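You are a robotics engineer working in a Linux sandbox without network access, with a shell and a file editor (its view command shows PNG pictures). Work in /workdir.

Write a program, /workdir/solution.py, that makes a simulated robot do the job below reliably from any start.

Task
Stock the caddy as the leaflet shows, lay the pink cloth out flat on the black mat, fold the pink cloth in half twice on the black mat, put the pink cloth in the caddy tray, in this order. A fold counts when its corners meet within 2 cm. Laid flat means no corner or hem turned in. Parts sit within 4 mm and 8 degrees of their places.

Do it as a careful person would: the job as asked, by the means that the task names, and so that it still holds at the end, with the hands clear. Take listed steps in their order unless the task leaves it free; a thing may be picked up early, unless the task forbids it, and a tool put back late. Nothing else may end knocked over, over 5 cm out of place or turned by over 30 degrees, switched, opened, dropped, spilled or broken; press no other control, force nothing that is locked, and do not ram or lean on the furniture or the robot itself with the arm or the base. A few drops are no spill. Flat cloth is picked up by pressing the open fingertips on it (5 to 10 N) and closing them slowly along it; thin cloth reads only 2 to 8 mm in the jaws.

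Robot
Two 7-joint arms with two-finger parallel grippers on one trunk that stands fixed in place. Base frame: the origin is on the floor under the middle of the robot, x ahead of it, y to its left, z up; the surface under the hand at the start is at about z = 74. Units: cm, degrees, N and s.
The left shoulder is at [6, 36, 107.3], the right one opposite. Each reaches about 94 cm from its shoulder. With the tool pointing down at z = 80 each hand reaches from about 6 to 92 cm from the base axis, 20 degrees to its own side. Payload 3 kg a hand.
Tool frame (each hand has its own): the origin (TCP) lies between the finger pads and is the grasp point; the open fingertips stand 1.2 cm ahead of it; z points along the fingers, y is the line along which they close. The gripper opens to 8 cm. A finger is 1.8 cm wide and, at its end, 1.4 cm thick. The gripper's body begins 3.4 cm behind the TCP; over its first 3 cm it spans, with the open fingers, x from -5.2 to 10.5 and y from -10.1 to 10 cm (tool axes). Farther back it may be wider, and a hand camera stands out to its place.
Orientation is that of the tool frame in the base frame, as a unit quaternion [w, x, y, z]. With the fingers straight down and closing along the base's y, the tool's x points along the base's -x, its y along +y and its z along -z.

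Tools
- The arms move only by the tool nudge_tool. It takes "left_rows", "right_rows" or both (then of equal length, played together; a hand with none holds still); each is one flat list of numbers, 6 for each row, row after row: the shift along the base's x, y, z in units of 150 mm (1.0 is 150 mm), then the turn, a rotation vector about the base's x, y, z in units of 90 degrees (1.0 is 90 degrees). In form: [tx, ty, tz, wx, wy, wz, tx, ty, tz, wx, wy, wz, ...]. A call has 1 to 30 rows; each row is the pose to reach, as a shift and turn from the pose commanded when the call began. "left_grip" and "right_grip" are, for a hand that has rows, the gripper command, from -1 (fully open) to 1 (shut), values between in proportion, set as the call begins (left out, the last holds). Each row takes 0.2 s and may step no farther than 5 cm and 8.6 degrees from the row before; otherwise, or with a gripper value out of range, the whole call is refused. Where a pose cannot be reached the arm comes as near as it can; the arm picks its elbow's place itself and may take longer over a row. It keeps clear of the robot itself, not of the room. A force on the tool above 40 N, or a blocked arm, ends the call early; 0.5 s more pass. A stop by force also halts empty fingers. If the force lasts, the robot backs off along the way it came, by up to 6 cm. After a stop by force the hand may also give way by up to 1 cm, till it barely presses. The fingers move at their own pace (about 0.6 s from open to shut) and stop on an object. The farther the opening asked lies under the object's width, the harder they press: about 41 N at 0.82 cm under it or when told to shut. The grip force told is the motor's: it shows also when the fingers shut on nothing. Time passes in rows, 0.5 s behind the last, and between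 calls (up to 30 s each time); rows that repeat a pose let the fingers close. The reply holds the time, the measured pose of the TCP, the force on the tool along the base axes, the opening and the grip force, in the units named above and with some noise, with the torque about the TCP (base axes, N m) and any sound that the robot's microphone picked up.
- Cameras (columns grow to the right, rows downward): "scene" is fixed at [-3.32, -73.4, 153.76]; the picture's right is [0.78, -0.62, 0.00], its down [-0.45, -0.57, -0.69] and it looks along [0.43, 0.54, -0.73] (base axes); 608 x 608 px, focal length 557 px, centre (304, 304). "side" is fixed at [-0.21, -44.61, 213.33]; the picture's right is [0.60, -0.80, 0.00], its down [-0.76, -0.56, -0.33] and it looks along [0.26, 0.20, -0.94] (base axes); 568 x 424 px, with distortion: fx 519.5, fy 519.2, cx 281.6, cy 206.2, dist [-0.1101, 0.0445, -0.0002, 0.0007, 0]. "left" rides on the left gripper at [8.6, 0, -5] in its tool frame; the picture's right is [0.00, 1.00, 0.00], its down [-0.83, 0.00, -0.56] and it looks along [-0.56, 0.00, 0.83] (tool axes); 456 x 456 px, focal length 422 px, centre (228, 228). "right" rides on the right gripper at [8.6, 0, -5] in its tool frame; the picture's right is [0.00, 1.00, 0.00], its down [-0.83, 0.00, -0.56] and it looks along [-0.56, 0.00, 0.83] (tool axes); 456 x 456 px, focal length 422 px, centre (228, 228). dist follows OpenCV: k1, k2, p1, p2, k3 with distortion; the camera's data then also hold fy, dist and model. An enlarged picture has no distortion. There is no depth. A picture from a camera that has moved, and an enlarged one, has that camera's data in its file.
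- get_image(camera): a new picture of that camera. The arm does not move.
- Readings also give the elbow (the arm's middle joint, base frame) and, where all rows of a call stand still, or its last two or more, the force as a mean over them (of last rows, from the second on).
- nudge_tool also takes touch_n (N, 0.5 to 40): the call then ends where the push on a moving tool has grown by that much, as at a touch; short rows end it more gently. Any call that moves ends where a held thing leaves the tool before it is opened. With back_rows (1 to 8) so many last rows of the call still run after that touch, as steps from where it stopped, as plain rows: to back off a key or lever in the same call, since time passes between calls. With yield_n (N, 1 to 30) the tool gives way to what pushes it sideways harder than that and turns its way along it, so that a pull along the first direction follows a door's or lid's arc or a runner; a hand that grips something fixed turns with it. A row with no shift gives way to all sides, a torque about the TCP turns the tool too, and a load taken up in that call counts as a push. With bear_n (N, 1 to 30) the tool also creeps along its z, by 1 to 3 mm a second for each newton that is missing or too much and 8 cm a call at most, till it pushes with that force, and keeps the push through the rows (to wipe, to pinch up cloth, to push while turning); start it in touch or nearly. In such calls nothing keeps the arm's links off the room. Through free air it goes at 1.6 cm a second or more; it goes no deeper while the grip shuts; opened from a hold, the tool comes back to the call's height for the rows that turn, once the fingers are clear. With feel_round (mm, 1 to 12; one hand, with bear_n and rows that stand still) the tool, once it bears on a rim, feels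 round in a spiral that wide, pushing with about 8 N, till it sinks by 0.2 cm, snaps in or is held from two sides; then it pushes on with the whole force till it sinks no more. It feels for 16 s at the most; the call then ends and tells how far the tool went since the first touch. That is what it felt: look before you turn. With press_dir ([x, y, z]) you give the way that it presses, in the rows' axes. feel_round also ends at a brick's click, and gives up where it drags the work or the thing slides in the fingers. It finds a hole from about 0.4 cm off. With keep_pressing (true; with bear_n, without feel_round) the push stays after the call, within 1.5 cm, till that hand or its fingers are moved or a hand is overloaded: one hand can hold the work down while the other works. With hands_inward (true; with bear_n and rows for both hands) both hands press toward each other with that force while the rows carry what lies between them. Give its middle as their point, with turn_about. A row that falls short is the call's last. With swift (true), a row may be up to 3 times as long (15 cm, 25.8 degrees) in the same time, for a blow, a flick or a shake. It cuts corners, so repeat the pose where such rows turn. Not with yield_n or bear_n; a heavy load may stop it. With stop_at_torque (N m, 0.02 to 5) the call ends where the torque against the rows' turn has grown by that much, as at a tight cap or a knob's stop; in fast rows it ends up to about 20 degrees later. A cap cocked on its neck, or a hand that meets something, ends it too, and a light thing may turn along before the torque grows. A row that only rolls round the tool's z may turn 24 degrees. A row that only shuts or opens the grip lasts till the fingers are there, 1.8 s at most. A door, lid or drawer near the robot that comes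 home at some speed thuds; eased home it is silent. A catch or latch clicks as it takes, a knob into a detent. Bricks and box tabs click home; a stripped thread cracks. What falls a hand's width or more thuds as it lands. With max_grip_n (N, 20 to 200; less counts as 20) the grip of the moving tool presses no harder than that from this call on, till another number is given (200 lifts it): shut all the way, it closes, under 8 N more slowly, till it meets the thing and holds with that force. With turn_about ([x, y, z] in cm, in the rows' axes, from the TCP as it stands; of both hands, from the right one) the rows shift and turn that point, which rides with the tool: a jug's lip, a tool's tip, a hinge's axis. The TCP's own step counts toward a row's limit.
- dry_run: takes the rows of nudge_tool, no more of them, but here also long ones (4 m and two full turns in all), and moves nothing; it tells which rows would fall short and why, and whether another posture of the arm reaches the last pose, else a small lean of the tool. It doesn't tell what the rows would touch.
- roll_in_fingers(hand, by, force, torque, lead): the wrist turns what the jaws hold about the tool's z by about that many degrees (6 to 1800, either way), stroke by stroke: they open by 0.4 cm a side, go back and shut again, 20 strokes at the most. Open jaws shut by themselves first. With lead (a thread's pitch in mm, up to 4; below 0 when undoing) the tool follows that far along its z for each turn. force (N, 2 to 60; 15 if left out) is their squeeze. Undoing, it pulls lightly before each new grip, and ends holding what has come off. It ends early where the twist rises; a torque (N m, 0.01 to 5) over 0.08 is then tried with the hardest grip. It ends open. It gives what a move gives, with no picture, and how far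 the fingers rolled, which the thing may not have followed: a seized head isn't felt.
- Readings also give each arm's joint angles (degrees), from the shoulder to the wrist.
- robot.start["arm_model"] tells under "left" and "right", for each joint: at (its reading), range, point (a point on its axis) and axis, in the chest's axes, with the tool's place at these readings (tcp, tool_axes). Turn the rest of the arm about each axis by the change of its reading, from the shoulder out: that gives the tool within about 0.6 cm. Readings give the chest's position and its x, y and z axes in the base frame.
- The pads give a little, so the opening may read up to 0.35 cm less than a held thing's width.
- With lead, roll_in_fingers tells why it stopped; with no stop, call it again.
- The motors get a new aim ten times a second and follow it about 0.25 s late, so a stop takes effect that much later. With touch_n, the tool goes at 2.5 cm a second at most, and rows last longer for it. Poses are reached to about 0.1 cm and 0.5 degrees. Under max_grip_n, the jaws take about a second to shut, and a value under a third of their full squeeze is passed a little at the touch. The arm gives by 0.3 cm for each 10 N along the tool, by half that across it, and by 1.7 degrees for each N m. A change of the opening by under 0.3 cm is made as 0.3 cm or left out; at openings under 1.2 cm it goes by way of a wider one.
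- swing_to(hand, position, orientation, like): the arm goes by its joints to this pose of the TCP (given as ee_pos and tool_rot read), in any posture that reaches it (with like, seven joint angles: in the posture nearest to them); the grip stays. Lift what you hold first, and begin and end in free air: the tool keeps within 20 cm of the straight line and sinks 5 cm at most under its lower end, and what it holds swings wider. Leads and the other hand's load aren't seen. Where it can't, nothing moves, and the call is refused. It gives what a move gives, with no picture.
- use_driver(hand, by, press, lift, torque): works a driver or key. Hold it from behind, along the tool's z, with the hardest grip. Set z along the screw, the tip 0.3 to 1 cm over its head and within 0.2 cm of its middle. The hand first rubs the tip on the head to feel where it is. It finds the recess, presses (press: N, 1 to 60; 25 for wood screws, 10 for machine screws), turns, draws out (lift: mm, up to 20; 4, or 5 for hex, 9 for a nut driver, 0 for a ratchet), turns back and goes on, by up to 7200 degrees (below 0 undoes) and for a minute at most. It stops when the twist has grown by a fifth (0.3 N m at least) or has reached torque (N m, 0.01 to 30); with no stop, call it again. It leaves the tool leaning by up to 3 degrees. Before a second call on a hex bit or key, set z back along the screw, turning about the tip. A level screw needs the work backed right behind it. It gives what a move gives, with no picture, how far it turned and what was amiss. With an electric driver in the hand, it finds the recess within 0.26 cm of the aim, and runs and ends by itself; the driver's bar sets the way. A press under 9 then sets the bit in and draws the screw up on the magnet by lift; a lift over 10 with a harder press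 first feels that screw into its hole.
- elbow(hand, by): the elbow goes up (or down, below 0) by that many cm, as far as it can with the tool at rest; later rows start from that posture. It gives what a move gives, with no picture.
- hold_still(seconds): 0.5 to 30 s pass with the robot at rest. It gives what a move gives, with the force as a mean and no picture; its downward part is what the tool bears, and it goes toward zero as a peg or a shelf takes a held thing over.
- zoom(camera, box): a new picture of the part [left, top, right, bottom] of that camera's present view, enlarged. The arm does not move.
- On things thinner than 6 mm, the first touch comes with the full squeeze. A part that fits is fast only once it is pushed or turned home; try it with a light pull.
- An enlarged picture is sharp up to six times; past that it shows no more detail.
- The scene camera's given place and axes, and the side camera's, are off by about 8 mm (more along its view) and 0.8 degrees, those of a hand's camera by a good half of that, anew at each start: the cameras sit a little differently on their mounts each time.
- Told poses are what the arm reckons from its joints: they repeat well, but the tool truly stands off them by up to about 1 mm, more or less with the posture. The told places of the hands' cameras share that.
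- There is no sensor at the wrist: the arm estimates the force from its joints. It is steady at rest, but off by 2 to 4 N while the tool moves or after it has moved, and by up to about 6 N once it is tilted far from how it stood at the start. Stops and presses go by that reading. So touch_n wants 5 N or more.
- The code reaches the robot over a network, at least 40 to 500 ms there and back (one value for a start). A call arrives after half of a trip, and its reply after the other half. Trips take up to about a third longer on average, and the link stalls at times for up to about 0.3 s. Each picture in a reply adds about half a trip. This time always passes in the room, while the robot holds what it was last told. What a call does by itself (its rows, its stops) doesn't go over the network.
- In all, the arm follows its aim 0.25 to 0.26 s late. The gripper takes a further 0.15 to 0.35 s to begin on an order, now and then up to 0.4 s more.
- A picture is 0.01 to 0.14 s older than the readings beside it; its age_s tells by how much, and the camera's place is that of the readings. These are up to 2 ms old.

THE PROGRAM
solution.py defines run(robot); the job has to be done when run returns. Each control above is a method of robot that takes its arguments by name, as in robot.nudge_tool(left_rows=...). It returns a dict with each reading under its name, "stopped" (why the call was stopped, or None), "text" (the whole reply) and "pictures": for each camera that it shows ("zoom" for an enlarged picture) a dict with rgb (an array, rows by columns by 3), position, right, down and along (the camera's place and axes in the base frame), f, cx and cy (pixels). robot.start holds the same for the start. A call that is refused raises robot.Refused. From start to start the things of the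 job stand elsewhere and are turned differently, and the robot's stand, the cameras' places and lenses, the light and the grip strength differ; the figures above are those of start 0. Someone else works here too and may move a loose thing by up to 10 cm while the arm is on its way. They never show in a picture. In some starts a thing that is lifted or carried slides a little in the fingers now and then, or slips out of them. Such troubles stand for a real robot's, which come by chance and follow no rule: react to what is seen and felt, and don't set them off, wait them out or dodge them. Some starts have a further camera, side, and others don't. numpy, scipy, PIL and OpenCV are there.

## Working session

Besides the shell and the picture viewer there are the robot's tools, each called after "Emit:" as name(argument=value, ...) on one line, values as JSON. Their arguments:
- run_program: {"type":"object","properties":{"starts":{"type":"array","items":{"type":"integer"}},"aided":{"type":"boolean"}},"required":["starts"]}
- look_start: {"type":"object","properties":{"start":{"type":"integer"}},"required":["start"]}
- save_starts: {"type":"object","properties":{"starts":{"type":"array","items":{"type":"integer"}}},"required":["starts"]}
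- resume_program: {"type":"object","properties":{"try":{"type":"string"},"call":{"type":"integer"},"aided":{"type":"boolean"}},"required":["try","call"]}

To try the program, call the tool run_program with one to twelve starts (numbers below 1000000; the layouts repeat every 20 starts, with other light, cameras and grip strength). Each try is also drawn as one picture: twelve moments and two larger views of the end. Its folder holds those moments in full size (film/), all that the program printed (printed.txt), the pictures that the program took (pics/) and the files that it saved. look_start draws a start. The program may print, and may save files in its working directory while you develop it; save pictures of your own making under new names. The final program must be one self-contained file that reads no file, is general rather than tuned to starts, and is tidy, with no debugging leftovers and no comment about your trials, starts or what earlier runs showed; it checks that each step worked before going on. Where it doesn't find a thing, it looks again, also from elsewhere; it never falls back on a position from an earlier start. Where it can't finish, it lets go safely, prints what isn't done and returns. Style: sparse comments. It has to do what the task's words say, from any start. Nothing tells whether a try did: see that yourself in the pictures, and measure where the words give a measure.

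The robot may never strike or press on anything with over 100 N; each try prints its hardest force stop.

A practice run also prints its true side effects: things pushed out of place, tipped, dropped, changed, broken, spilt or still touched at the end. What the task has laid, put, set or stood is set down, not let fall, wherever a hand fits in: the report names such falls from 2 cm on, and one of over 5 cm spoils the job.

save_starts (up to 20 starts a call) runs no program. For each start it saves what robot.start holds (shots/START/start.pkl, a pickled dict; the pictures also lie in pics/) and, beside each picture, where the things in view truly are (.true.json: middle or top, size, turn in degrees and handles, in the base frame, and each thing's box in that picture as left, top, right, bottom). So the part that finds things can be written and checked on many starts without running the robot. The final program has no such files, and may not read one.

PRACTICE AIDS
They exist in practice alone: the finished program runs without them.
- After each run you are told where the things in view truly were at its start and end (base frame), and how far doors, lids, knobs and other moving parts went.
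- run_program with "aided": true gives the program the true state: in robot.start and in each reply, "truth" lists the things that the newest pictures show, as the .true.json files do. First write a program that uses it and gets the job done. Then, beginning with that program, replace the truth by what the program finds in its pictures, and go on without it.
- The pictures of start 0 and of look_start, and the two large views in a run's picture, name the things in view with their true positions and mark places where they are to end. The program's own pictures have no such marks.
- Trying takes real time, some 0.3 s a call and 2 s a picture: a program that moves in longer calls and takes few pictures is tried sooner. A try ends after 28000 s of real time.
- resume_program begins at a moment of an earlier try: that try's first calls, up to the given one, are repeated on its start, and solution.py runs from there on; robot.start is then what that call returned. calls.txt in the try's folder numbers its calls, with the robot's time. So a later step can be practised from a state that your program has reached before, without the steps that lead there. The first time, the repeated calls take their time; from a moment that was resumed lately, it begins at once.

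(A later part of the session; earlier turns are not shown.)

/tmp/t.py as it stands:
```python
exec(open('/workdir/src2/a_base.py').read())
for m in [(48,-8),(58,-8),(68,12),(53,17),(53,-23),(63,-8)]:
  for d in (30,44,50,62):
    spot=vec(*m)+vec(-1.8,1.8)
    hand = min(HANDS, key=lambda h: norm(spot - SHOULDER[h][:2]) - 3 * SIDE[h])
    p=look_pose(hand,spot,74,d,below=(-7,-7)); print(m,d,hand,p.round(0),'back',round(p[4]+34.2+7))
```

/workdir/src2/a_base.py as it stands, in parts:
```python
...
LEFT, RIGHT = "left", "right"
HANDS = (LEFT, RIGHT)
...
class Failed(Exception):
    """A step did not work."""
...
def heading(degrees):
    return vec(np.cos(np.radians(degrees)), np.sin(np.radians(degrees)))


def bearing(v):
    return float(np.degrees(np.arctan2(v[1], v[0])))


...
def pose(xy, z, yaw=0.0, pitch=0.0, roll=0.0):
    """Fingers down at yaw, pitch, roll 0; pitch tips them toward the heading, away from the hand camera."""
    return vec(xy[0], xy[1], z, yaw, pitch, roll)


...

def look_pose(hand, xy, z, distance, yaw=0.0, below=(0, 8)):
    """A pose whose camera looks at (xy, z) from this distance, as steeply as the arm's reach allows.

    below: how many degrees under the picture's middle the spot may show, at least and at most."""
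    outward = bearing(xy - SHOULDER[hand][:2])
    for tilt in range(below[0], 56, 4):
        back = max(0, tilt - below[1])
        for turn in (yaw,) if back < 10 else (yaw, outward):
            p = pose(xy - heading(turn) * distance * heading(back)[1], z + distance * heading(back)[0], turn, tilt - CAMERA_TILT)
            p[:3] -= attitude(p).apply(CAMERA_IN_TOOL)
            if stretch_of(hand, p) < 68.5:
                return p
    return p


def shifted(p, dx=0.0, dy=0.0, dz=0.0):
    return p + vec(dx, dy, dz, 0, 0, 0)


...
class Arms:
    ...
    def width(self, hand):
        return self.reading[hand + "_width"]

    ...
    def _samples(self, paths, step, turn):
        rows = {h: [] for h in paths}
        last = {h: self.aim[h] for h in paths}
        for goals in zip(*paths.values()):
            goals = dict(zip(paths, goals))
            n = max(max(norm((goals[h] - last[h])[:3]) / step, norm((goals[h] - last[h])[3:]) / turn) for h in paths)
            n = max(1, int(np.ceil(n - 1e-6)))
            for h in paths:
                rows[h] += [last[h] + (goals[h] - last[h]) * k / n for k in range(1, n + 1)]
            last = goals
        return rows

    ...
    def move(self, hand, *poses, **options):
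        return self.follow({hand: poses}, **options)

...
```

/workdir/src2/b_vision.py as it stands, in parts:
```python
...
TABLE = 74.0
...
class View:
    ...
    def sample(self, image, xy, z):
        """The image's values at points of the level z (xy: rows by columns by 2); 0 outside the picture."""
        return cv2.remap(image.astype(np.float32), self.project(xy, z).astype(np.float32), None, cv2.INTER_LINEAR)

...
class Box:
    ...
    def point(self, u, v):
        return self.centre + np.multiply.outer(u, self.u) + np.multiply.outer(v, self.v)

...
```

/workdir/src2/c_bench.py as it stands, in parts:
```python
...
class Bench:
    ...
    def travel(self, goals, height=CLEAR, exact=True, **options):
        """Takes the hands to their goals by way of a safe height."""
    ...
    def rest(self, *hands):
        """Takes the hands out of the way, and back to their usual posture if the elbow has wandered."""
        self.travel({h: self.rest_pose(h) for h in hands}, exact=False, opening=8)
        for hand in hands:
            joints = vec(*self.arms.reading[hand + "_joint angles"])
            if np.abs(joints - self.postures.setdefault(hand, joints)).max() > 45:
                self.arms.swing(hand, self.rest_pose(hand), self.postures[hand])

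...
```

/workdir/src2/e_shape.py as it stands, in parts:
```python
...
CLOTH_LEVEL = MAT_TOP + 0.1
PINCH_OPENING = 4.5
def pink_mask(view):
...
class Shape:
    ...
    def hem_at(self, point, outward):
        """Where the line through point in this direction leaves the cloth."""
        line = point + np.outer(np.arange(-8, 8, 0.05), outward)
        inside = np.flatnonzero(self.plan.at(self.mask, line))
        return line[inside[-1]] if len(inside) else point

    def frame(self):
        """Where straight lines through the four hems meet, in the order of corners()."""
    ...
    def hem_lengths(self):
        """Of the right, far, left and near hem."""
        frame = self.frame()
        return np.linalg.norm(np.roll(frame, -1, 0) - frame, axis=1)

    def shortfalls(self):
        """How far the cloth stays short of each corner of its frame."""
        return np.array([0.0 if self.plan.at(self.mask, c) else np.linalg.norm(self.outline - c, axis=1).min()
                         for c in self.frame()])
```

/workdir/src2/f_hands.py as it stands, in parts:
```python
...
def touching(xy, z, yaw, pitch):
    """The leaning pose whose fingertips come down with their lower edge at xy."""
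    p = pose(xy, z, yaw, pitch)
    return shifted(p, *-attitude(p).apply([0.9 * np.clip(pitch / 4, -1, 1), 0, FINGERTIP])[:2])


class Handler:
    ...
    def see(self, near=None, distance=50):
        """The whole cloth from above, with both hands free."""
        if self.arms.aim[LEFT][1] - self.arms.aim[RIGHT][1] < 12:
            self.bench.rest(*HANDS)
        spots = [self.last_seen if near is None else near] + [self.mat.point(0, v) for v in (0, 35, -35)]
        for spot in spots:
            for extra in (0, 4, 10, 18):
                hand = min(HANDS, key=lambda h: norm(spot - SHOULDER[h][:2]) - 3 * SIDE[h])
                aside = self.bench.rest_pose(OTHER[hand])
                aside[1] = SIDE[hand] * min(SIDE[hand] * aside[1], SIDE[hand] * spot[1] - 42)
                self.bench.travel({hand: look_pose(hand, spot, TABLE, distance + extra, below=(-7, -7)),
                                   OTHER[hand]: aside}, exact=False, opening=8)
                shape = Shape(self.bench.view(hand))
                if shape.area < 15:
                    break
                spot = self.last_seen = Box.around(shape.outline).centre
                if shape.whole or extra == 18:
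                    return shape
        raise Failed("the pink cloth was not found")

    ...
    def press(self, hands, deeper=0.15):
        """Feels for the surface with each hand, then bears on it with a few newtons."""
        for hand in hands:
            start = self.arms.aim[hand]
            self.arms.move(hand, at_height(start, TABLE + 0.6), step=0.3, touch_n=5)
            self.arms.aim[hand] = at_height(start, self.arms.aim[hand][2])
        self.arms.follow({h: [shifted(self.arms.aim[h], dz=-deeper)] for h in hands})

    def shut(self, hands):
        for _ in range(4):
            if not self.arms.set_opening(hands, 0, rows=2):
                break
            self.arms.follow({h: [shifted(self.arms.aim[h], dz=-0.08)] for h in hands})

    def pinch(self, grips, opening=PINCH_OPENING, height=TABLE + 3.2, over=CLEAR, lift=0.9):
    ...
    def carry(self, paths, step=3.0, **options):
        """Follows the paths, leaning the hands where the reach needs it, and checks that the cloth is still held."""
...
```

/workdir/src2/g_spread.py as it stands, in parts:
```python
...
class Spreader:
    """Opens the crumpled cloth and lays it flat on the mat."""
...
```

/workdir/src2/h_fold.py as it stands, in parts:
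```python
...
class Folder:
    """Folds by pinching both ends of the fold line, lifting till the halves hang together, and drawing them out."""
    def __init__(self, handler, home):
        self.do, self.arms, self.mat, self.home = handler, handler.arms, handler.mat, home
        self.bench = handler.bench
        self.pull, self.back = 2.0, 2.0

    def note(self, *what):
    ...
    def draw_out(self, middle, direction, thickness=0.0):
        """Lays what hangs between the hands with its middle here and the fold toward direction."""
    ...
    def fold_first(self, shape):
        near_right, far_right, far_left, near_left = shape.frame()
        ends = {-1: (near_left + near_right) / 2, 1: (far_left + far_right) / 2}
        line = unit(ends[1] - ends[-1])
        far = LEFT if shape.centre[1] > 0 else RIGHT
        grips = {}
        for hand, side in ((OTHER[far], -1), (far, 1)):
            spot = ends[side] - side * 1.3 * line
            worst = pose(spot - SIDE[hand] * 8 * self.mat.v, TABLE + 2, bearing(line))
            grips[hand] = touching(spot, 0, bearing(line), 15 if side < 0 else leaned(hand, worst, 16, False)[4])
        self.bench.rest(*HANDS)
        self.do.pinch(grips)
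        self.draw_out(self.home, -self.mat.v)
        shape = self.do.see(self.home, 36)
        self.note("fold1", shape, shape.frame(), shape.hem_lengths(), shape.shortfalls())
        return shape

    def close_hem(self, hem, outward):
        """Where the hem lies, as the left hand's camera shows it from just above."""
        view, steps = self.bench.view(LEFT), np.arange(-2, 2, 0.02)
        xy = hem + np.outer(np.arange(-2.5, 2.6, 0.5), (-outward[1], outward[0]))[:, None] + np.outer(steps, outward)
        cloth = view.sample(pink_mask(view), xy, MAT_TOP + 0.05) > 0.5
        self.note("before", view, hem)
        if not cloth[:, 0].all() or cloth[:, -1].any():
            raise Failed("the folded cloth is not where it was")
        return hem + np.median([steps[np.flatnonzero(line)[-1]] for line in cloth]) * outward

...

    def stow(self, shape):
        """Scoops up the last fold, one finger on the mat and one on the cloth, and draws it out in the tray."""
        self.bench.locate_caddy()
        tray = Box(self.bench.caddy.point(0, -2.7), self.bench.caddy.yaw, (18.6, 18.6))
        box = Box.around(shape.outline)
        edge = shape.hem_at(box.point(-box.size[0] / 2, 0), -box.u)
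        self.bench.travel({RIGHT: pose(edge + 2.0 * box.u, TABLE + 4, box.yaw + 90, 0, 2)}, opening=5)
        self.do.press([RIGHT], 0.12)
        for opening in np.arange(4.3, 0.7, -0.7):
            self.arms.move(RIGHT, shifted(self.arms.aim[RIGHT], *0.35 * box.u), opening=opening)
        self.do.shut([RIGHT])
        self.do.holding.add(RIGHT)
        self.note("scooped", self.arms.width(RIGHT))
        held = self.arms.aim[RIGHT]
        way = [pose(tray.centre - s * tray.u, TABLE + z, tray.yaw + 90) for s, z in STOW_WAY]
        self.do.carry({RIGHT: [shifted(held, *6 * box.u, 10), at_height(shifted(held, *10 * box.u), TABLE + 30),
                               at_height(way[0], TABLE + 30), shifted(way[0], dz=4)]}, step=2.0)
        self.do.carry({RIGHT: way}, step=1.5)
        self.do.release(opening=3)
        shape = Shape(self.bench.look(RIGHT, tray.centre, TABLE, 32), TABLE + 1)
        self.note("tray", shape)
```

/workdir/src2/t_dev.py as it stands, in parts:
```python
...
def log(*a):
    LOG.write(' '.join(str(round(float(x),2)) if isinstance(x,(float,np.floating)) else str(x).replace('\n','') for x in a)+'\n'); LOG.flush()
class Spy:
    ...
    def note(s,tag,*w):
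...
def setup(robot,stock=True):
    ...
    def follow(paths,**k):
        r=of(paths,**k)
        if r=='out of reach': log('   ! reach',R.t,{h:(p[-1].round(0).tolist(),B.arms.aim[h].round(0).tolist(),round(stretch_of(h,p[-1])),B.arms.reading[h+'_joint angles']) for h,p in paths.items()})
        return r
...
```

View /workdir/v/m.png

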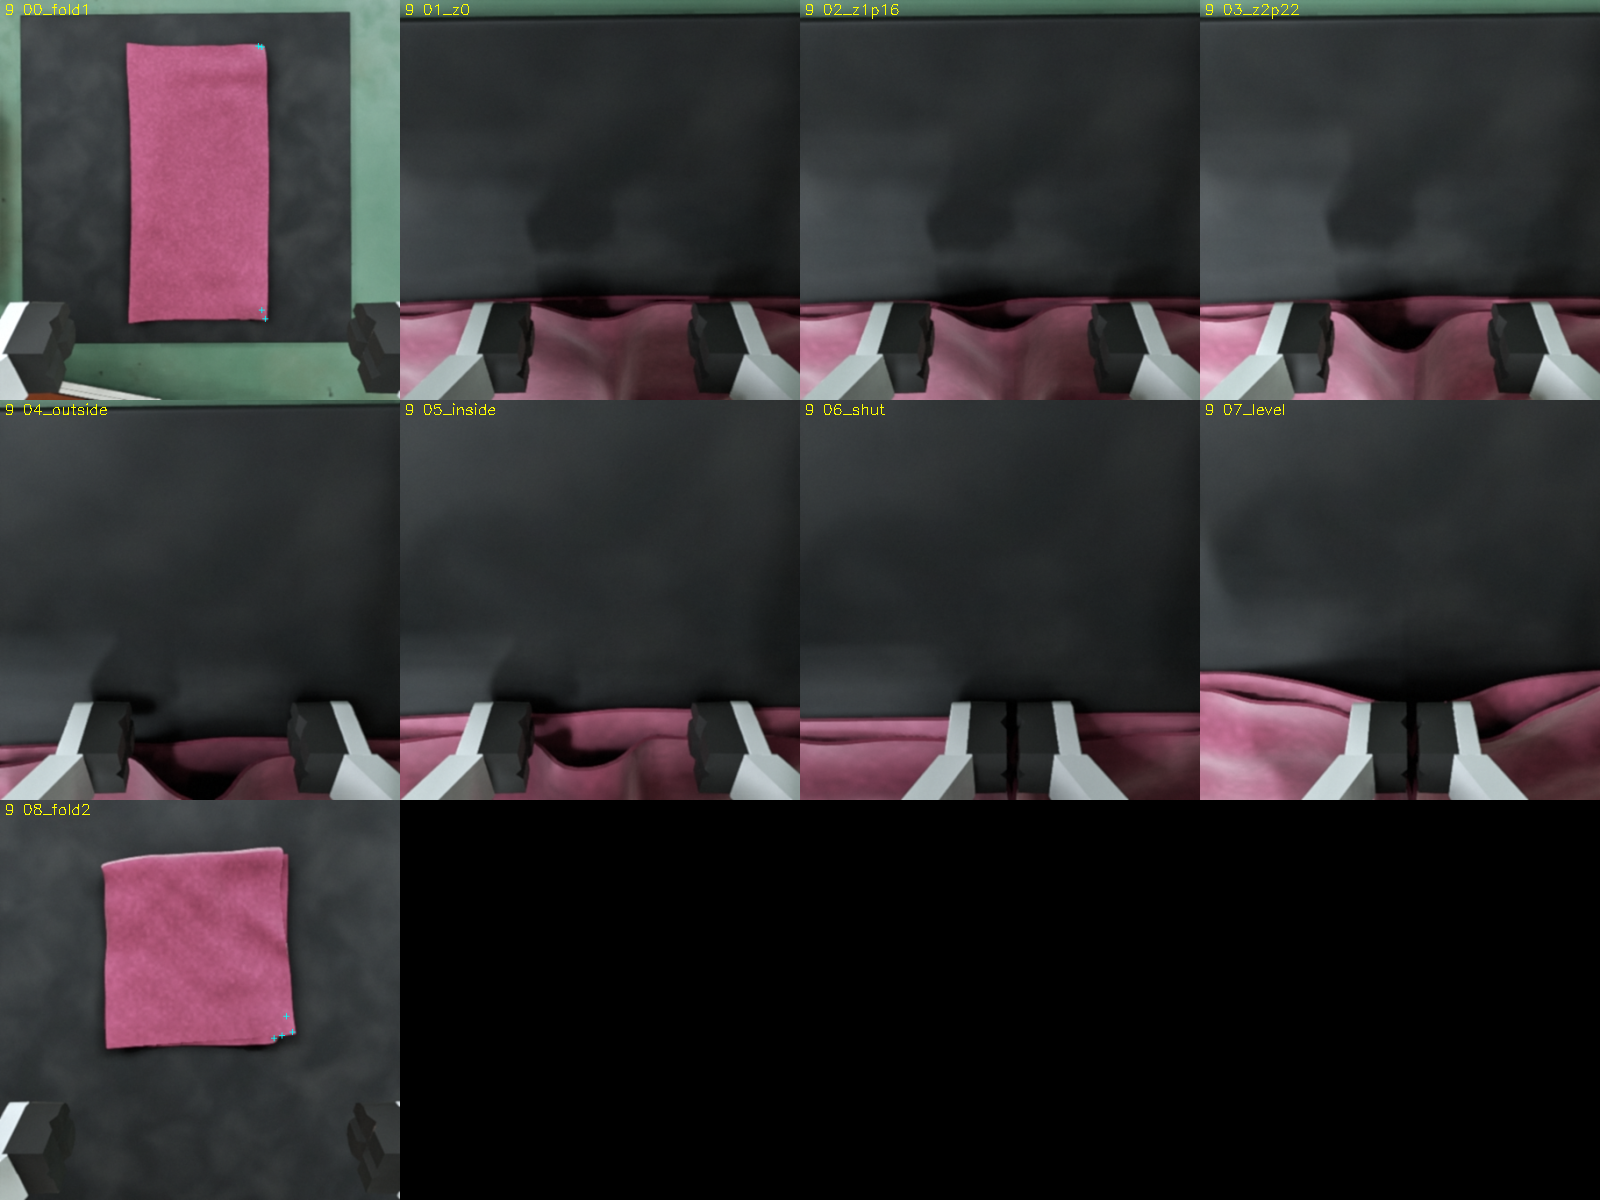

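```bash
cd /workdir && sed -i 's/below=(0, 8)/above=(0, 8)/; s/below: how many degrees under/above: how many degrees over/; s/below\[/above[/g' src2/a_base.py && sed -i 's/below=/above=/' src2/d_stock.py && sed -i 's/below=(-7, -7)/above=(7, 7)/' src2/f_hands.py && python3 - <<'E'
p='/workdir/src2/h_fold.py'; s=open(p).read()
old=s[s.index('    def close_hem'):s.index('    def stow')]
new='''    def lower_hem(self, near, outward):
        """Where the lower layer ends, as the left hand's camera shows it between the fingers."""
        view, steps = self.bench.view(LEFT), np.arange(-3, 4, 0.03)
        xy = near + np.outer(np.arange(-4, 4.1, 0.4), (-outward[1], outward[0]))[:, None] + np.outer(steps, outward)
        cloth = view.sample(pink_mask(view), xy, CLOTH_LEVEL) > 0.5
        ends = [steps[np.flatnonzero(line)[-1]] for line in cloth if line.any() and not line[-1]]
        self.note("beak", view, np.array(ends))
        if len(ends) < 6:
            raise Failed("the folded cloth is not where it was")
        return near + np.percentile(ends, 60) * outward

    def fold_second(self, shape):
        """A pinch takes only the layer that it bears on, so the right hand first lifts the upper one off the lower."""
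        near_right, far_right, far_left, near_left = frame = shape.frame()
        yaw = bearing(far_right - near_right + far_left - near_left) + 90
        out = heading(yaw)
        fold = shape.hem_at(frame.mean(0) - 7.5 * out, -out) + self.P["bias"] * heading(yaw - 90)
        self.bench.rest(*HANDS)
        self.do.pinch({RIGHT: touching(fold + self.P["inset"] * out, 0, yaw, self.P["pitch"])}, opening=5, lift=0.1)
        held = self.arms.aim[RIGHT]
        self.bench.travel({LEFT: pose(fold + 17.5 * out, TABLE + 3.5, yaw - 180, 6)}, opening=PINCH_OPENING)
        self.do.carry({RIGHT: [pose(held, held[2] + self.P["dz"], yaw, self.P["tip"])]}, step=1.0)
        hem = self.lower_hem(fold + 13.5 * out, out)
        outside = pose(hem + 1.6 * out, TABLE + 2.6, yaw - 180)
        self.arms.move(LEFT, outside)
        self.do.press([LEFT], -0.6)
        outside[2] = self.arms.aim[LEFT][2] - 0.25
        self.arms.move(LEFT, outside)
        self.arms.move(LEFT, shifted(outside, *(-0.7 - self.P["overlap"]) * out), step=0.4)
        self.note("inside", self.bench.view(LEFT), outside[2] - 0.35)
        self.do.press([LEFT])
        self.note("z", self.arms.aim[LEFT][2] + 0.15)
        self.do.shut([LEFT])
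        self.do.holding.add(LEFT)
        self.do.carry({LEFT: [shifted(self.arms.aim[LEFT], dz=2)], RIGHT: [pose(held, held[2] + 2, yaw, self.P["end"])]}, step=1.0)
        self.note("level", self.bench.view(LEFT), self.arms.width(LEFT), self.arms.width(RIGHT))
        self.draw_out(self.mat.point(-3 - np.clip(self.mat.centre[0] - 60, 0, 5.5), 1.8), -self.mat.u, 0.2)
        shape = self.do.see(self.home - 3 * self.mat.u, 30)
        self.note("fold2", shape, shape.frame(), shape.hem_lengths(), shape.shortfalls())
        return shape

'''
s=s.replace(old,new).replace("        self.pull, self.back = 2.0, 2.0\n","        self.P = dict(bias=0.0, inset=0.5, pitch=10, dz=2.0, tip=22, overlap=0.8, end=10)\n").replace("shape = self.do.see(self.home, 36)","shape = self.do.see(self.home, 42)")
open(p,'w').write(s)
p='/workdir/src2/t_dev.py'; s=open(p).read()
s=s.replace("""        if r=='out of reach'""","""        for h in paths:
            j=np.array(B.arms.reading[h+'_joint angles']); lo=np.array([-164,-99,-164,6,-164,-33,-209 if h==LEFT else -119]); hi=np.array([164,99,164,174,164,179,119 if h==LEFT else 209])
            if (np.minimum(j-lo,hi-j)<4).any() and R.t>getattr(B,'warned',0)+15: B.warned=R.t; log('   ! limit',R.t,h,j.round(0).tolist(),B.arms.aim[h].round(0).tolist())
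        if r=='out of reach'""")
open(p,'w').write(s)
E
cat > src2/t_run.py <<'E'
VARS=[{},dict(overlap=0.5),dict(inset=0.1,pitch=16),dict(end=0)]
def run(robot):
    try:
        R,B,H=setup(robot,False)
        S=Spreader(H); S.note=R.note; F=Folder(H,S.home); F.note=R.note
        k=int(abs(B.mounts[LEFT][3])*1000)%len(VARS); F.P.update(VARS[k]); log('VAR',k,VARS[k])
        sh=S.run()
        sh=F.fold_first(sh)
        sh=F.fold_second(sh)
        F.stow(sh)
        B.rest(*HANDS)
    except Failed as e: print('FAILED',e); log('FAILED',e)
E
./mk2.sh src2/t_run.py; sed -i 's/below=/above=/; s/(-7,-7)/(7,7)/; s/+34.2+7/+34.2-7/' /tmp/t.py; python3 /tmp/t.py | head -12
```

```text
(48, -8) 30 right [ 52.  -6.  96.   0. -27.   0.] back 0
(48, -8) 44 right [ 52.  -6. 110.   0. -27.   0.] back 0
(48, -8) 50 right [ 52.  -6. 116.   0. -27.   0.] back 0
(48, -8) 62 right [ 48.  -6. 128.   0. -23.   0.] back 4
(58, -8) 30 right [ 62.  -6.  96.   0. -27.   0.] back 0
(58, -8) 44 right [ 62.  -6. 110.   0. -27.   0.] back 0
(58, -8) 50 right [ 59.  -6. 116.   0. -23.   0.] back 4
(58, -8) 62 right [ 50.  -6. 128.   0. -15.   0.] back 12
(68, 12) 30 left [ 70.  14.  96.   0. -23.   0.] back 4
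(68, 12) 44 left [ 67.  14. 110.   0. -19.   0.] back 8
(68, 12) 50 left [ 63.  14. 116.   0. -15.   0.] back 12
(68, 12) 62 left [ 57.  14. 127.   0. -11.   0.] back 16
```

Emit:
run_program(starts=[0,1,2,3,5,6,9,11,12,13,14,16], aided=true)

```text
start 0: the program ran to its end; ended at 343 s after 162 calls; force stops 1, the hardest at 40 N; side effects: none; picture: runs/063_start0/film.png
truly, at the start (base frame, cm): spray bottle middle [41.8, -59.6, 79.7], turned 163.0 degrees; glue stick middle [34.1, -53.5, 78.6], turned 84.0 degrees; oil dropper middle [36.2, -37.7, 78.4], turned -85.0 degrees; tube of nozzle needles middle [34.7, -31.7, 78.3], turned -90.0 degrees; pink cloth middle [56.8, 28.4, 76.0], its own corners [[45.3, 24.0, 74.1], [56.9, 26.7, 74.1], [64.9, 39.3, 74.1], [56.2, 21.8, 74.1]], 25% lying open; black mat top [48.2, -8.0, 74.3], turned -90.0 degrees; caddy tray top [49.7, -44.5, 74.7], turned -90.0 degrees; leaflet middle [81.2, -15.0, 87.3], turned -97.0 degrees; cleaning caddy middle [49.7, -41.8, 75.6], turned -90.0 degrees
truly, at the end (base frame, cm): spray bottle middle [41.8, -59.6, 79.7], turned 163.0 degrees; glue stick middle [34.1, -53.5, 78.6], turned 84.0 degrees; oil dropper middle [36.2, -37.7, 78.4], turned -85.0 degrees; tube of nozzle needles middle [34.7, -31.7, 78.3], turned -90.0 degrees; pink cloth middle [49.2, -45.0, 75.4], its own corners [[57.2, -39.4, 76.0], [55.9, -39.2, 74.8], [56.7, -39.6, 75.9], [58.6, -41.1, 75.8]], 26% lying open; black mat top [48.2, -8.0, 74.3], turned -90.0 degrees; caddy tray top [49.7, -44.5, 74.7], turned -90.0 degrees; cleaning caddy middle [49.7, -41.8, 75.6], turned -90.0 degrees

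start 1: the program ran to its end; ended at 454 s after 196 calls; force stops 0; side effects: none; picture: runs/063_start1/film.png
truly, at the start (base frame, cm): spray bottle middle [42.7, -55.5, 79.7], turned 18.0 degrees; glue stick middle [39.0, -36.9, 78.6], turned -156.0 degrees; oil dropper middle [43.9, -47.3, 78.4], turned -82.0 degrees; tube of nozzle needles middle [41.3, -31.5, 78.3], turned -119.0 degrees; pink cloth middle [59.4, 19.9, 75.9], its own corners [[48.9, 15.7, 74.1], [59.9, 17.3, 74.1], [67.9, 30.9, 74.1], [60.0, 13.3, 74.1]], 22% lying open; black mat top [58.2, -8.0, 74.3], turned -90.0 degrees; caddy tray top [59.7, -44.5, 74.7], turned -90.0 degrees; cleaning caddy middle [59.7, -41.8, 75.6], turned -90.0 degrees
truly, at the end (base frame, cm): spray bottle middle [42.7, -55.5, 79.7], turned 18.0 degrees; glue stick middle [39.0, -36.9, 78.6], turned -156.0 degrees; oil dropper middle [43.9, -47.3, 78.4], turned -82.0 degrees; tube of nozzle needles middle [41.3, -31.5, 78.3], turned -119.0 degrees; pink cloth middle [58.4, -44.0, 75.2], its own corners [[65.4, -37.0, 74.8], [63.7, -37.1, 74.8], [64.7, -36.1, 75.3], [65.9, -36.9, 74.9]], 27% lying open; black mat top [58.2, -8.0, 74.3], turned -90.0 degrees; caddy tray top [59.7, -44.5, 74.7], turned -90.0 degrees; cleaning caddy middle [59.7, -41.8, 75.6], turned -90.0 degrees

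start 2: the program ran to its end; ended at 431 s after 209 calls; force stops 0; side effects: none; picture: runs/063_start2/film.png
truly, at the start (base frame, cm): spray bottle middle [43.7, -34.7, 79.7], turned -29.0 degrees; glue stick middle [48.9, -42.6, 78.6], turned -119.0 degrees; oil dropper middle [48.1, -23.4, 78.4], turned -109.0 degrees; tube of nozzle needles middle [48.7, -19.3, 78.3], turned -123.0 degrees; pink cloth middle [69.0, 41.4, 76.0], its own corners [[58.5, 37.6, 74.1], [68.9, 40.3, 74.1], [74.7, 50.8, 74.1], [71.0, 33.1, 74.3]], 20% lying open; black mat top [63.2, 7.0, 74.3], turned -90.0 degrees; caddy tray top [64.7, -29.5, 74.7], turned -90.0 degrees; cleaning caddy middle [64.7, -26.8, 75.6], turned -90.0 degrees
truly, at the end (base frame, cm): spray bottle middle [43.7, -34.7, 79.7], turned -29.0 degrees; glue stick middle [48.9, -42.6, 78.6], turned -119.0 degrees; oil dropper middle [48.1, -23.4, 78.4], turned -109.0 degrees; tube of nozzle needles middle [48.7, -19.3, 78.3], turned -123.0 degrees; pink cloth middle [64.4, -30.3, 75.6], its own corners [[71.1, -23.1, 74.9], [69.2, -26.2, 75.0], [69.0, -23.9, 74.8], [72.8, -24.8, 74.8]], 26% lying open; black mat top [63.2, 7.0, 74.3], turned -90.0 degrees; caddy tray top [64.7, -29.5, 74.7], turned -90.0 degrees

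start 3: the program ran to its end; ended at 326 s after 163 calls; force stops 0; side effects: none; picture: runs/063_start3/film.png
truly, at the start (base frame, cm): spray bottle middle [52.5, -43.5, 79.7], turned -147.0 degrees; glue stick middle [48.6, -15.5, 78.6], turned 16.0 degrees; oil dropper middle [53.5, -19.9, 78.4], turned -100.0 degrees; tube of nozzle needles middle [57.2, -13.7, 78.3], turned -99.0 degrees; pink cloth middle [67.2, 41.3, 76.0], its own corners [[57.6, 41.5, 74.4], [68.0, 41.2, 74.1], [75.9, 51.1, 74.2], [61.8, 36.9, 74.1]], 21% lying open; black mat top [68.2, 12.0, 74.3], turned -90.0 degrees; caddy tray top [69.7, -24.5, 74.7], turned -90.0 degrees; cleaning caddy middle [69.7, -21.8, 75.6], turned -90.0 degrees
truly, at the end (base frame, cm): spray bottle middle [52.5, -43.5, 79.7], turned -147.0 degrees; glue stick middle [48.6, -15.5, 78.6], turned 16.0 degrees; oil dropper middle [53.5, -19.9, 78.4], turned -100.0 degrees; tube of nozzle needles middle [57.2, -13.7, 78.3], turned -99.0 degrees; pink cloth middle [72.8, -25.1, 76.5], its own corners [[72.6, -33.9, 74.8], [81.0, -26.4, 74.4], [77.0, -17.9, 75.0], [74.9, -20.3, 74.9]], 27% lying open; black mat top [68.2, 12.0, 74.3], turned -90.0 degrees; caddy tray top [69.7, -24.5, 74.7], turned -90.0 degrees

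start 5: the program ran to its end; ended at 534 s after 245 calls; force stops 2, the hardest at 40 N; side effects: none; picture: runs/063_start5/film.png
truly, at the start (base frame, cm): spray bottle middle [42.3, -40.8, 79.7], turned -155.0 degrees; glue stick middle [36.9, -26.8, 78.6], turned 97.0 degrees; oil dropper middle [34.4, -11.1, 78.4], turned -117.0 degrees; tube of nozzle needles middle [40.9, -14.7, 78.3], turned -114.0 degrees; pink cloth middle [55.7, 44.9, 76.2], its own corners [[45.7, 39.8, 74.1], [56.1, 42.7, 74.1], [61.4, 56.4, 74.1], [56.1, 37.4, 74.1]], 20% lying open; black mat top [53.2, 17.0, 74.3], turned -90.0 degrees; caddy tray top [54.7, -19.5, 74.7], turned -90.0 degrees; cleaning caddy middle [54.7, -16.8, 75.6], turned -90.0 degrees; test cube middle [92.1, -31.7, 75.5], turned -81.0 degrees; leaflet middle [87.1, 12.9, 87.3], turned -94.0 degrees
truly, at the end (base frame, cm): spray bottle middle [42.3, -40.8, 79.7], turned -155.0 degrees; glue stick middle [36.9, -26.8, 78.6], turned 97.0 degrees; oil dropper middle [34.4, -11.1, 78.4], turned -117.0 degrees; tube of nozzle needles middle [40.9, -14.7, 78.3], turned -114.0 degrees; pink cloth middle [54.2, -19.0, 75.5], its own corners [[56.7, -12.9, 74.8], [56.4, -11.6, 75.4], [59.8, -11.4, 75.5], [61.3, -12.3, 74.8]], 26% lying open; black mat top [53.2, 17.0, 74.3], turned -90.0 degrees; caddy tray top [54.7, -19.5, 74.7], turned -90.0 degrees

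start 6: the program ran to its end; ended at 361 s after 162 calls; force stops 0; side effects: care cloth is still touched; picture: runs/063_start6/film.png
truly, at the start (base frame, cm): spray bottle middle [46.5, -42.9, 79.7], turned 93.0 degrees; glue stick middle [41.1, -42.9, 78.6], turned 26.0 degrees; oil dropper middle [44.0, -52.7, 78.4], turned -79.0 degrees; tube of nozzle needles middle [39.2, -36.5, 78.3], turned -99.0 degrees; pink cloth middle [64.7, 13.4, 76.0], its own corners [[52.3, 13.3, 74.3], [62.7, 14.1, 74.1], [76.5, 22.4, 74.3], [61.3, 7.2, 74.9]], 20% lying open; black mat top [58.2, -13.0, 74.3], turned -90.0 degrees; caddy tray top [59.7, -49.5, 74.7], turned -90.0 degrees; cleaning caddy middle [59.7, -46.8, 75.6], turned -90.0 degrees
truly, at the end (base frame, cm): spray bottle middle [46.5, -42.9, 79.7], turned 93.0 degrees; glue stick middle [41.1, -42.9, 78.6], turned 26.0 degrees; oil dropper middle [44.0, -52.7, 78.4], turned -79.0 degrees; tube of nozzle needles middle [39.2, -36.5, 78.3], turned -99.0 degrees; pink cloth middle [55.9, -11.9, 74.8], its own corners [[42.0, -5.6, 74.4], [42.5, -5.4, 74.6], [69.2, -5.2, 75.6], [69.5, -5.0, 74.4]], 47% lying open; black mat top [58.2, -13.0, 74.3], turned -90.0 degrees; caddy tray top [59.7, -49.5, 74.7], turned -90.0 degrees; cleaning caddy middle [59.7, -46.8, 75.6], turned -90.0 degrees; leaflet middle [87.9, -27.6, 87.3], turned -90.0 degrees
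FAILED the cloth slipped out of the fingers

start 9: the program ran to its end; ended at 456 s after 181 calls; force stops 0; side effects: none; picture: runs/063_start9/film.png
truly, at the start (base frame, cm): spray bottle middle [45.2, -51.1, 79.7], turned 44.0 degrees; glue stick middle [40.4, -20.5, 78.6], turned -13.0 degrees; oil dropper middle [38.7, -30.4, 78.4], turned -101.0 degrees; tube of nozzle needles middle [36.0, -20.5, 78.3], turned -120.0 degrees; pink cloth middle [58.5, 40.2, 76.4], its own corners [[49.0, 34.3, 74.1], [60.3, 38.2, 74.1], [64.1, 51.3, 74.1], [58.3, 34.5, 74.8]], 19% lying open; black mat top [53.2, 7.0, 74.3], turned -90.0 degrees; caddy tray top [54.7, -29.5, 74.7], turned -90.0 degrees; cleaning caddy middle [54.7, -26.8, 75.6], turned -90.0 degrees
truly, at the end (base frame, cm): spray bottle middle [45.2, -51.1, 79.7], turned 44.0 degrees; glue stick middle [40.4, -20.5, 78.6], turned -13.0 degrees; oil dropper middle [38.7, -30.4, 78.4], turned -101.0 degrees; tube of nozzle needles middle [36.0, -20.5, 78.3], turned -120.0 degrees; pink cloth middle [53.9, -30.3, 75.3], its own corners [[63.0, -26.1, 75.1], [60.0, -23.8, 75.1], [61.8, -24.8, 76.0], [62.7, -25.7, 75.1]], 26% lying open; black mat top [53.2, 7.0, 74.3], turned -90.0 degrees; caddy tray top [54.7, -29.5, 74.7], turned -90.0 degrees; cleaning caddy middle [54.7, -26.8, 75.6], turned -90.0 degrees

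start 11: the program ran to its end; ended at 329 s after 160 calls; force stops 1, the hardest at 40 N; side effects: none; picture: runs/063_start11/film.png
truly, at the start (base frame, cm): spray bottle middle [47.2, -54.5, 79.7], turned 123.0 degrees; glue stick middle [40.1, -34.3, 78.6], turned 67.0 degrees; oil dropper middle [36.5, -39.6, 78.4], turned -80.0 degrees; tube of nozzle needles middle [33.7, -28.3, 78.3], turned -66.0 degrees; pink cloth middle [59.3, 31.3, 76.0], its own corners [[51.3, 24.6, 74.1], [60.2, 30.2, 74.1], [62.4, 41.1, 74.4], [62.1, 25.2, 74.1]], 19% lying open; black mat top [53.2, -3.0, 74.3], turned -90.0 degrees; caddy tray top [54.7, -39.5, 74.7], turned -90.0 degrees; cleaning caddy middle [54.7, -36.8, 75.6], turned -90.0 degrees
truly, at the end (base frame, cm): spray bottle middle [47.2, -54.5, 79.7], turned 123.0 degrees; glue stick middle [40.1, -34.3, 78.6], turned 67.0 degrees; oil dropper middle [36.5, -39.6, 78.4], turned -80.0 degrees; pink cloth middle [55.7, -40.8, 76.6], its own corners [[58.6, -38.9, 75.4], [61.2, -45.6, 75.2], [59.7, -32.1, 75.2], [59.2, -35.1, 75.4]], 23% lying open; black mat top [53.2, -3.0, 74.3], turned -90.0 degrees; caddy tray top [54.7, -39.5, 74.7], turned -90.0 degrees; cleaning caddy middle [54.7, -36.8, 75.6], turned -90.0 degrees

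start 12: the program ran to its end; ended at 520 s after 225 calls; force stops 3, the hardest at 40 N; side effects: none; picture: runs/063_start12/film.png
truly, at the start (base frame, cm): spray bottle middle [38.2, -64.5, 79.7], turned 146.0 degrees; glue stick middle [40.2, -55.0, 78.6], turned -172.0 degrees; oil dropper middle [35.8, -53.4, 78.4], turned -114.0 degrees; tube of nozzle needles middle [36.5, -49.0, 78.3], turned -74.0 degrees; pink cloth middle [60.9, 9.3, 76.1], its own corners [[51.3, 3.4, 74.1], [61.1, 7.6, 74.1], [67.9, 20.8, 74.1], [62.4, 3.5, 74.1]], 21% lying open; black mat top [53.2, -23.0, 74.3], turned -90.0 degrees; caddy tray top [54.7, -59.5, 74.7], turned -90.0 degrees; cleaning caddy middle [54.7, -56.8, 75.6], turned -90.0 degrees; leaflet middle [87.8, -26.2, 87.3], turned -78.0 degrees
truly, at the end (base frame, cm): spray bottle middle [38.2, -64.5, 79.7], turned 146.0 degrees; glue stick middle [40.2, -55.0, 78.6], turned -172.0 degrees; oil dropper middle [35.8, -53.4, 78.4], turned -114.0 degrees; tube of nozzle needles middle [36.5, -49.0, 78.3], turned -74.0 degrees; pink cloth middle [54.7, -59.9, 75.4], its own corners [[60.8, -52.9, 74.8], [58.2, -53.3, 75.2], [59.9, -51.9, 74.8], [63.2, -54.2, 75.4]], 27% lying open; black mat top [53.2, -23.0, 74.3], turned -90.0 degrees; caddy tray top [54.7, -59.5, 74.7], turned -90.0 degrees; cleaning caddy middle [54.7, -56.8, 75.6], turned -90.0 degrees

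start 13: the program ran to its end; ended at 313 s after 139 calls; force stops 1, the hardest at 40 N; side effects: none; picture: runs/063_start13/film.png
truly, at the start (base frame, cm): spray bottle middle [44.6, -65.2, 79.7], turned 99.0 degrees; glue stick middle [38.2, -45.1, 78.6], turned -99.0 degrees; oil dropper middle [37.7, -54.0, 78.4], turned -73.0 degrees; tube of nozzle needles middle [37.0, -39.6, 78.3], turned -63.0 degrees; pink cloth middle [55.7, 14.3, 76.0], its own corners [[43.8, 9.2, 74.1], [55.5, 14.1, 74.1], [62.5, 25.5, 74.1], [55.2, 8.0, 74.1]], 26% lying open; black mat top [53.2, -13.0, 74.3], turned -90.0 degrees; caddy tray top [54.7, -49.5, 74.7], turned -90.0 degrees; cleaning caddy middle [54.7, -46.8, 75.6], turned -90.0 degrees
truly, at the end (base frame, cm): spray bottle middle [44.6, -65.2, 79.7], turned 99.0 degrees; glue stick middle [38.2, -45.1, 78.6], turned -99.0 degrees; oil dropper middle [37.7, -54.0, 78.4], turned -73.0 degrees; tube of nozzle needles middle [37.0, -39.6, 78.3], turned -63.0 degrees; pink cloth middle [51.4, -10.9, 74.4], its own corners [[37.2, -26.0, 74.4], [36.2, 3.4, 74.4], [65.7, 4.3, 74.4], [65.9, -24.8, 75.8]], 100% lying open; black mat top [53.2, -13.0, 74.3], turned -90.0 degrees; caddy tray top [54.7, -49.5, 74.7], turned -90.0 degrees; leaflet middle [86.1, -31.5, 87.3], turned -90.0 degrees; cleaning caddy middle [54.7, -46.8, 75.6], turned -90.0 degrees
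FAILED the hand did not get to its place: out of reach

start 14: the program ran to its end; ended at 1164 s after 478 calls; force stops 1, the hardest at 40 N; side effects: none; picture: runs/063_start14/film.png
truly, at the start (base frame, cm): spray bottle middle [46.0, -56.9, 79.7], turned 147.0 degrees; glue stick middle [51.5, -30.4, 78.6], turned -95.0 degrees; oil dropper middle [48.3, -36.9, 78.4], turned -120.0 degrees; tube of nozzle needles middle [52.0, -35.7, 78.3], turned -94.0 degrees; pink cloth middle [69.0, 18.8, 75.9], its own corners [[57.8, 15.3, 74.1], [68.0, 19.2, 74.1], [77.3, 29.7, 74.2], [70.7, 10.1, 74.1]], 27% lying open; black mat top [63.2, -8.0, 74.3], turned -90.0 degrees; caddy tray top [64.7, -44.5, 74.7], turned -90.0 degrees; cleaning caddy middle [64.7, -41.8, 75.6], turned -90.0 degrees
truly, at the end (base frame, cm): spray bottle middle [46.0, -56.9, 79.7], turned 147.0 degrees; glue stick middle [50.5, -35.6, 75.4], turned -11.0 degrees; oil dropper middle [47.8, -36.8, 78.4], turned -121.0 degrees; tube of nozzle needles middle [52.4, -41.2, 74.7], turned -23.0 degrees; pink cloth middle [61.1, -5.8, 74.5], its own corners [[46.4, -20.8, 74.4], [46.0, 8.4, 74.4], [75.7, 9.2, 74.4], [76.1, -20.1, 74.4]], 100% lying open; black mat top [63.2, -8.0, 74.3], turned -90.0 degrees; caddy tray top [64.7, -44.5, 74.7], turned -90.0 degrees
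FAILED the cloth does not lie flat

start 16: the program ran to its end; ended at 416 s after 197 calls; force stops 2, the hardest at 40 N; side effects: none; picture: runs/063_start16/film.png
truly, at the start (base frame, cm): spray bottle middle [49.7, -51.0, 79.7], turned -4.0 degrees; glue stick middle [46.1, -28.6, 78.6], turned 166.0 degrees; oil dropper middle [46.8, -40.4, 78.4], turned -85.0 degrees; tube of nozzle needles middle [39.5, -24.8, 78.3], turned -68.0 degrees; pink cloth middle [58.8, 36.7, 76.3], its own corners [[47.7, 38.5, 74.5], [59.0, 37.0, 74.1], [67.2, 46.2, 74.1], [51.9, 34.9, 78.5]], 20% lying open; black mat top [58.2, 2.0, 74.3], turned -90.0 degrees; caddy tray top [59.7, -34.5, 74.7], turned -90.0 degrees; cleaning caddy middle [59.7, -31.8, 75.6], turned -90.0 degrees
truly, at the end (base frame, cm): spray bottle middle [49.7, -51.0, 79.7], turned -4.0 degrees; glue stick middle [46.1, -28.6, 78.6], turned 166.0 degrees; oil dropper middle [46.8, -40.4, 78.4], turned -85.0 degrees; tube of nozzle needles middle [39.5, -24.8, 78.3], turned -68.0 degrees; pink cloth middle [58.9, -33.9, 75.5], its own corners [[66.0, -27.4, 74.8], [66.7, -26.5, 74.8], [64.9, -25.9, 74.9], [62.7, -27.7, 74.9]], 26% lying open; black mat top [58.2, 2.0, 74.3], turned -90.0 degrees; caddy tray top [59.7, -34.5, 74.7], turned -90.0 degrees; cleaning caddy middle [59.7, -31.8, 75.6], turned -90.0 degrees
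```

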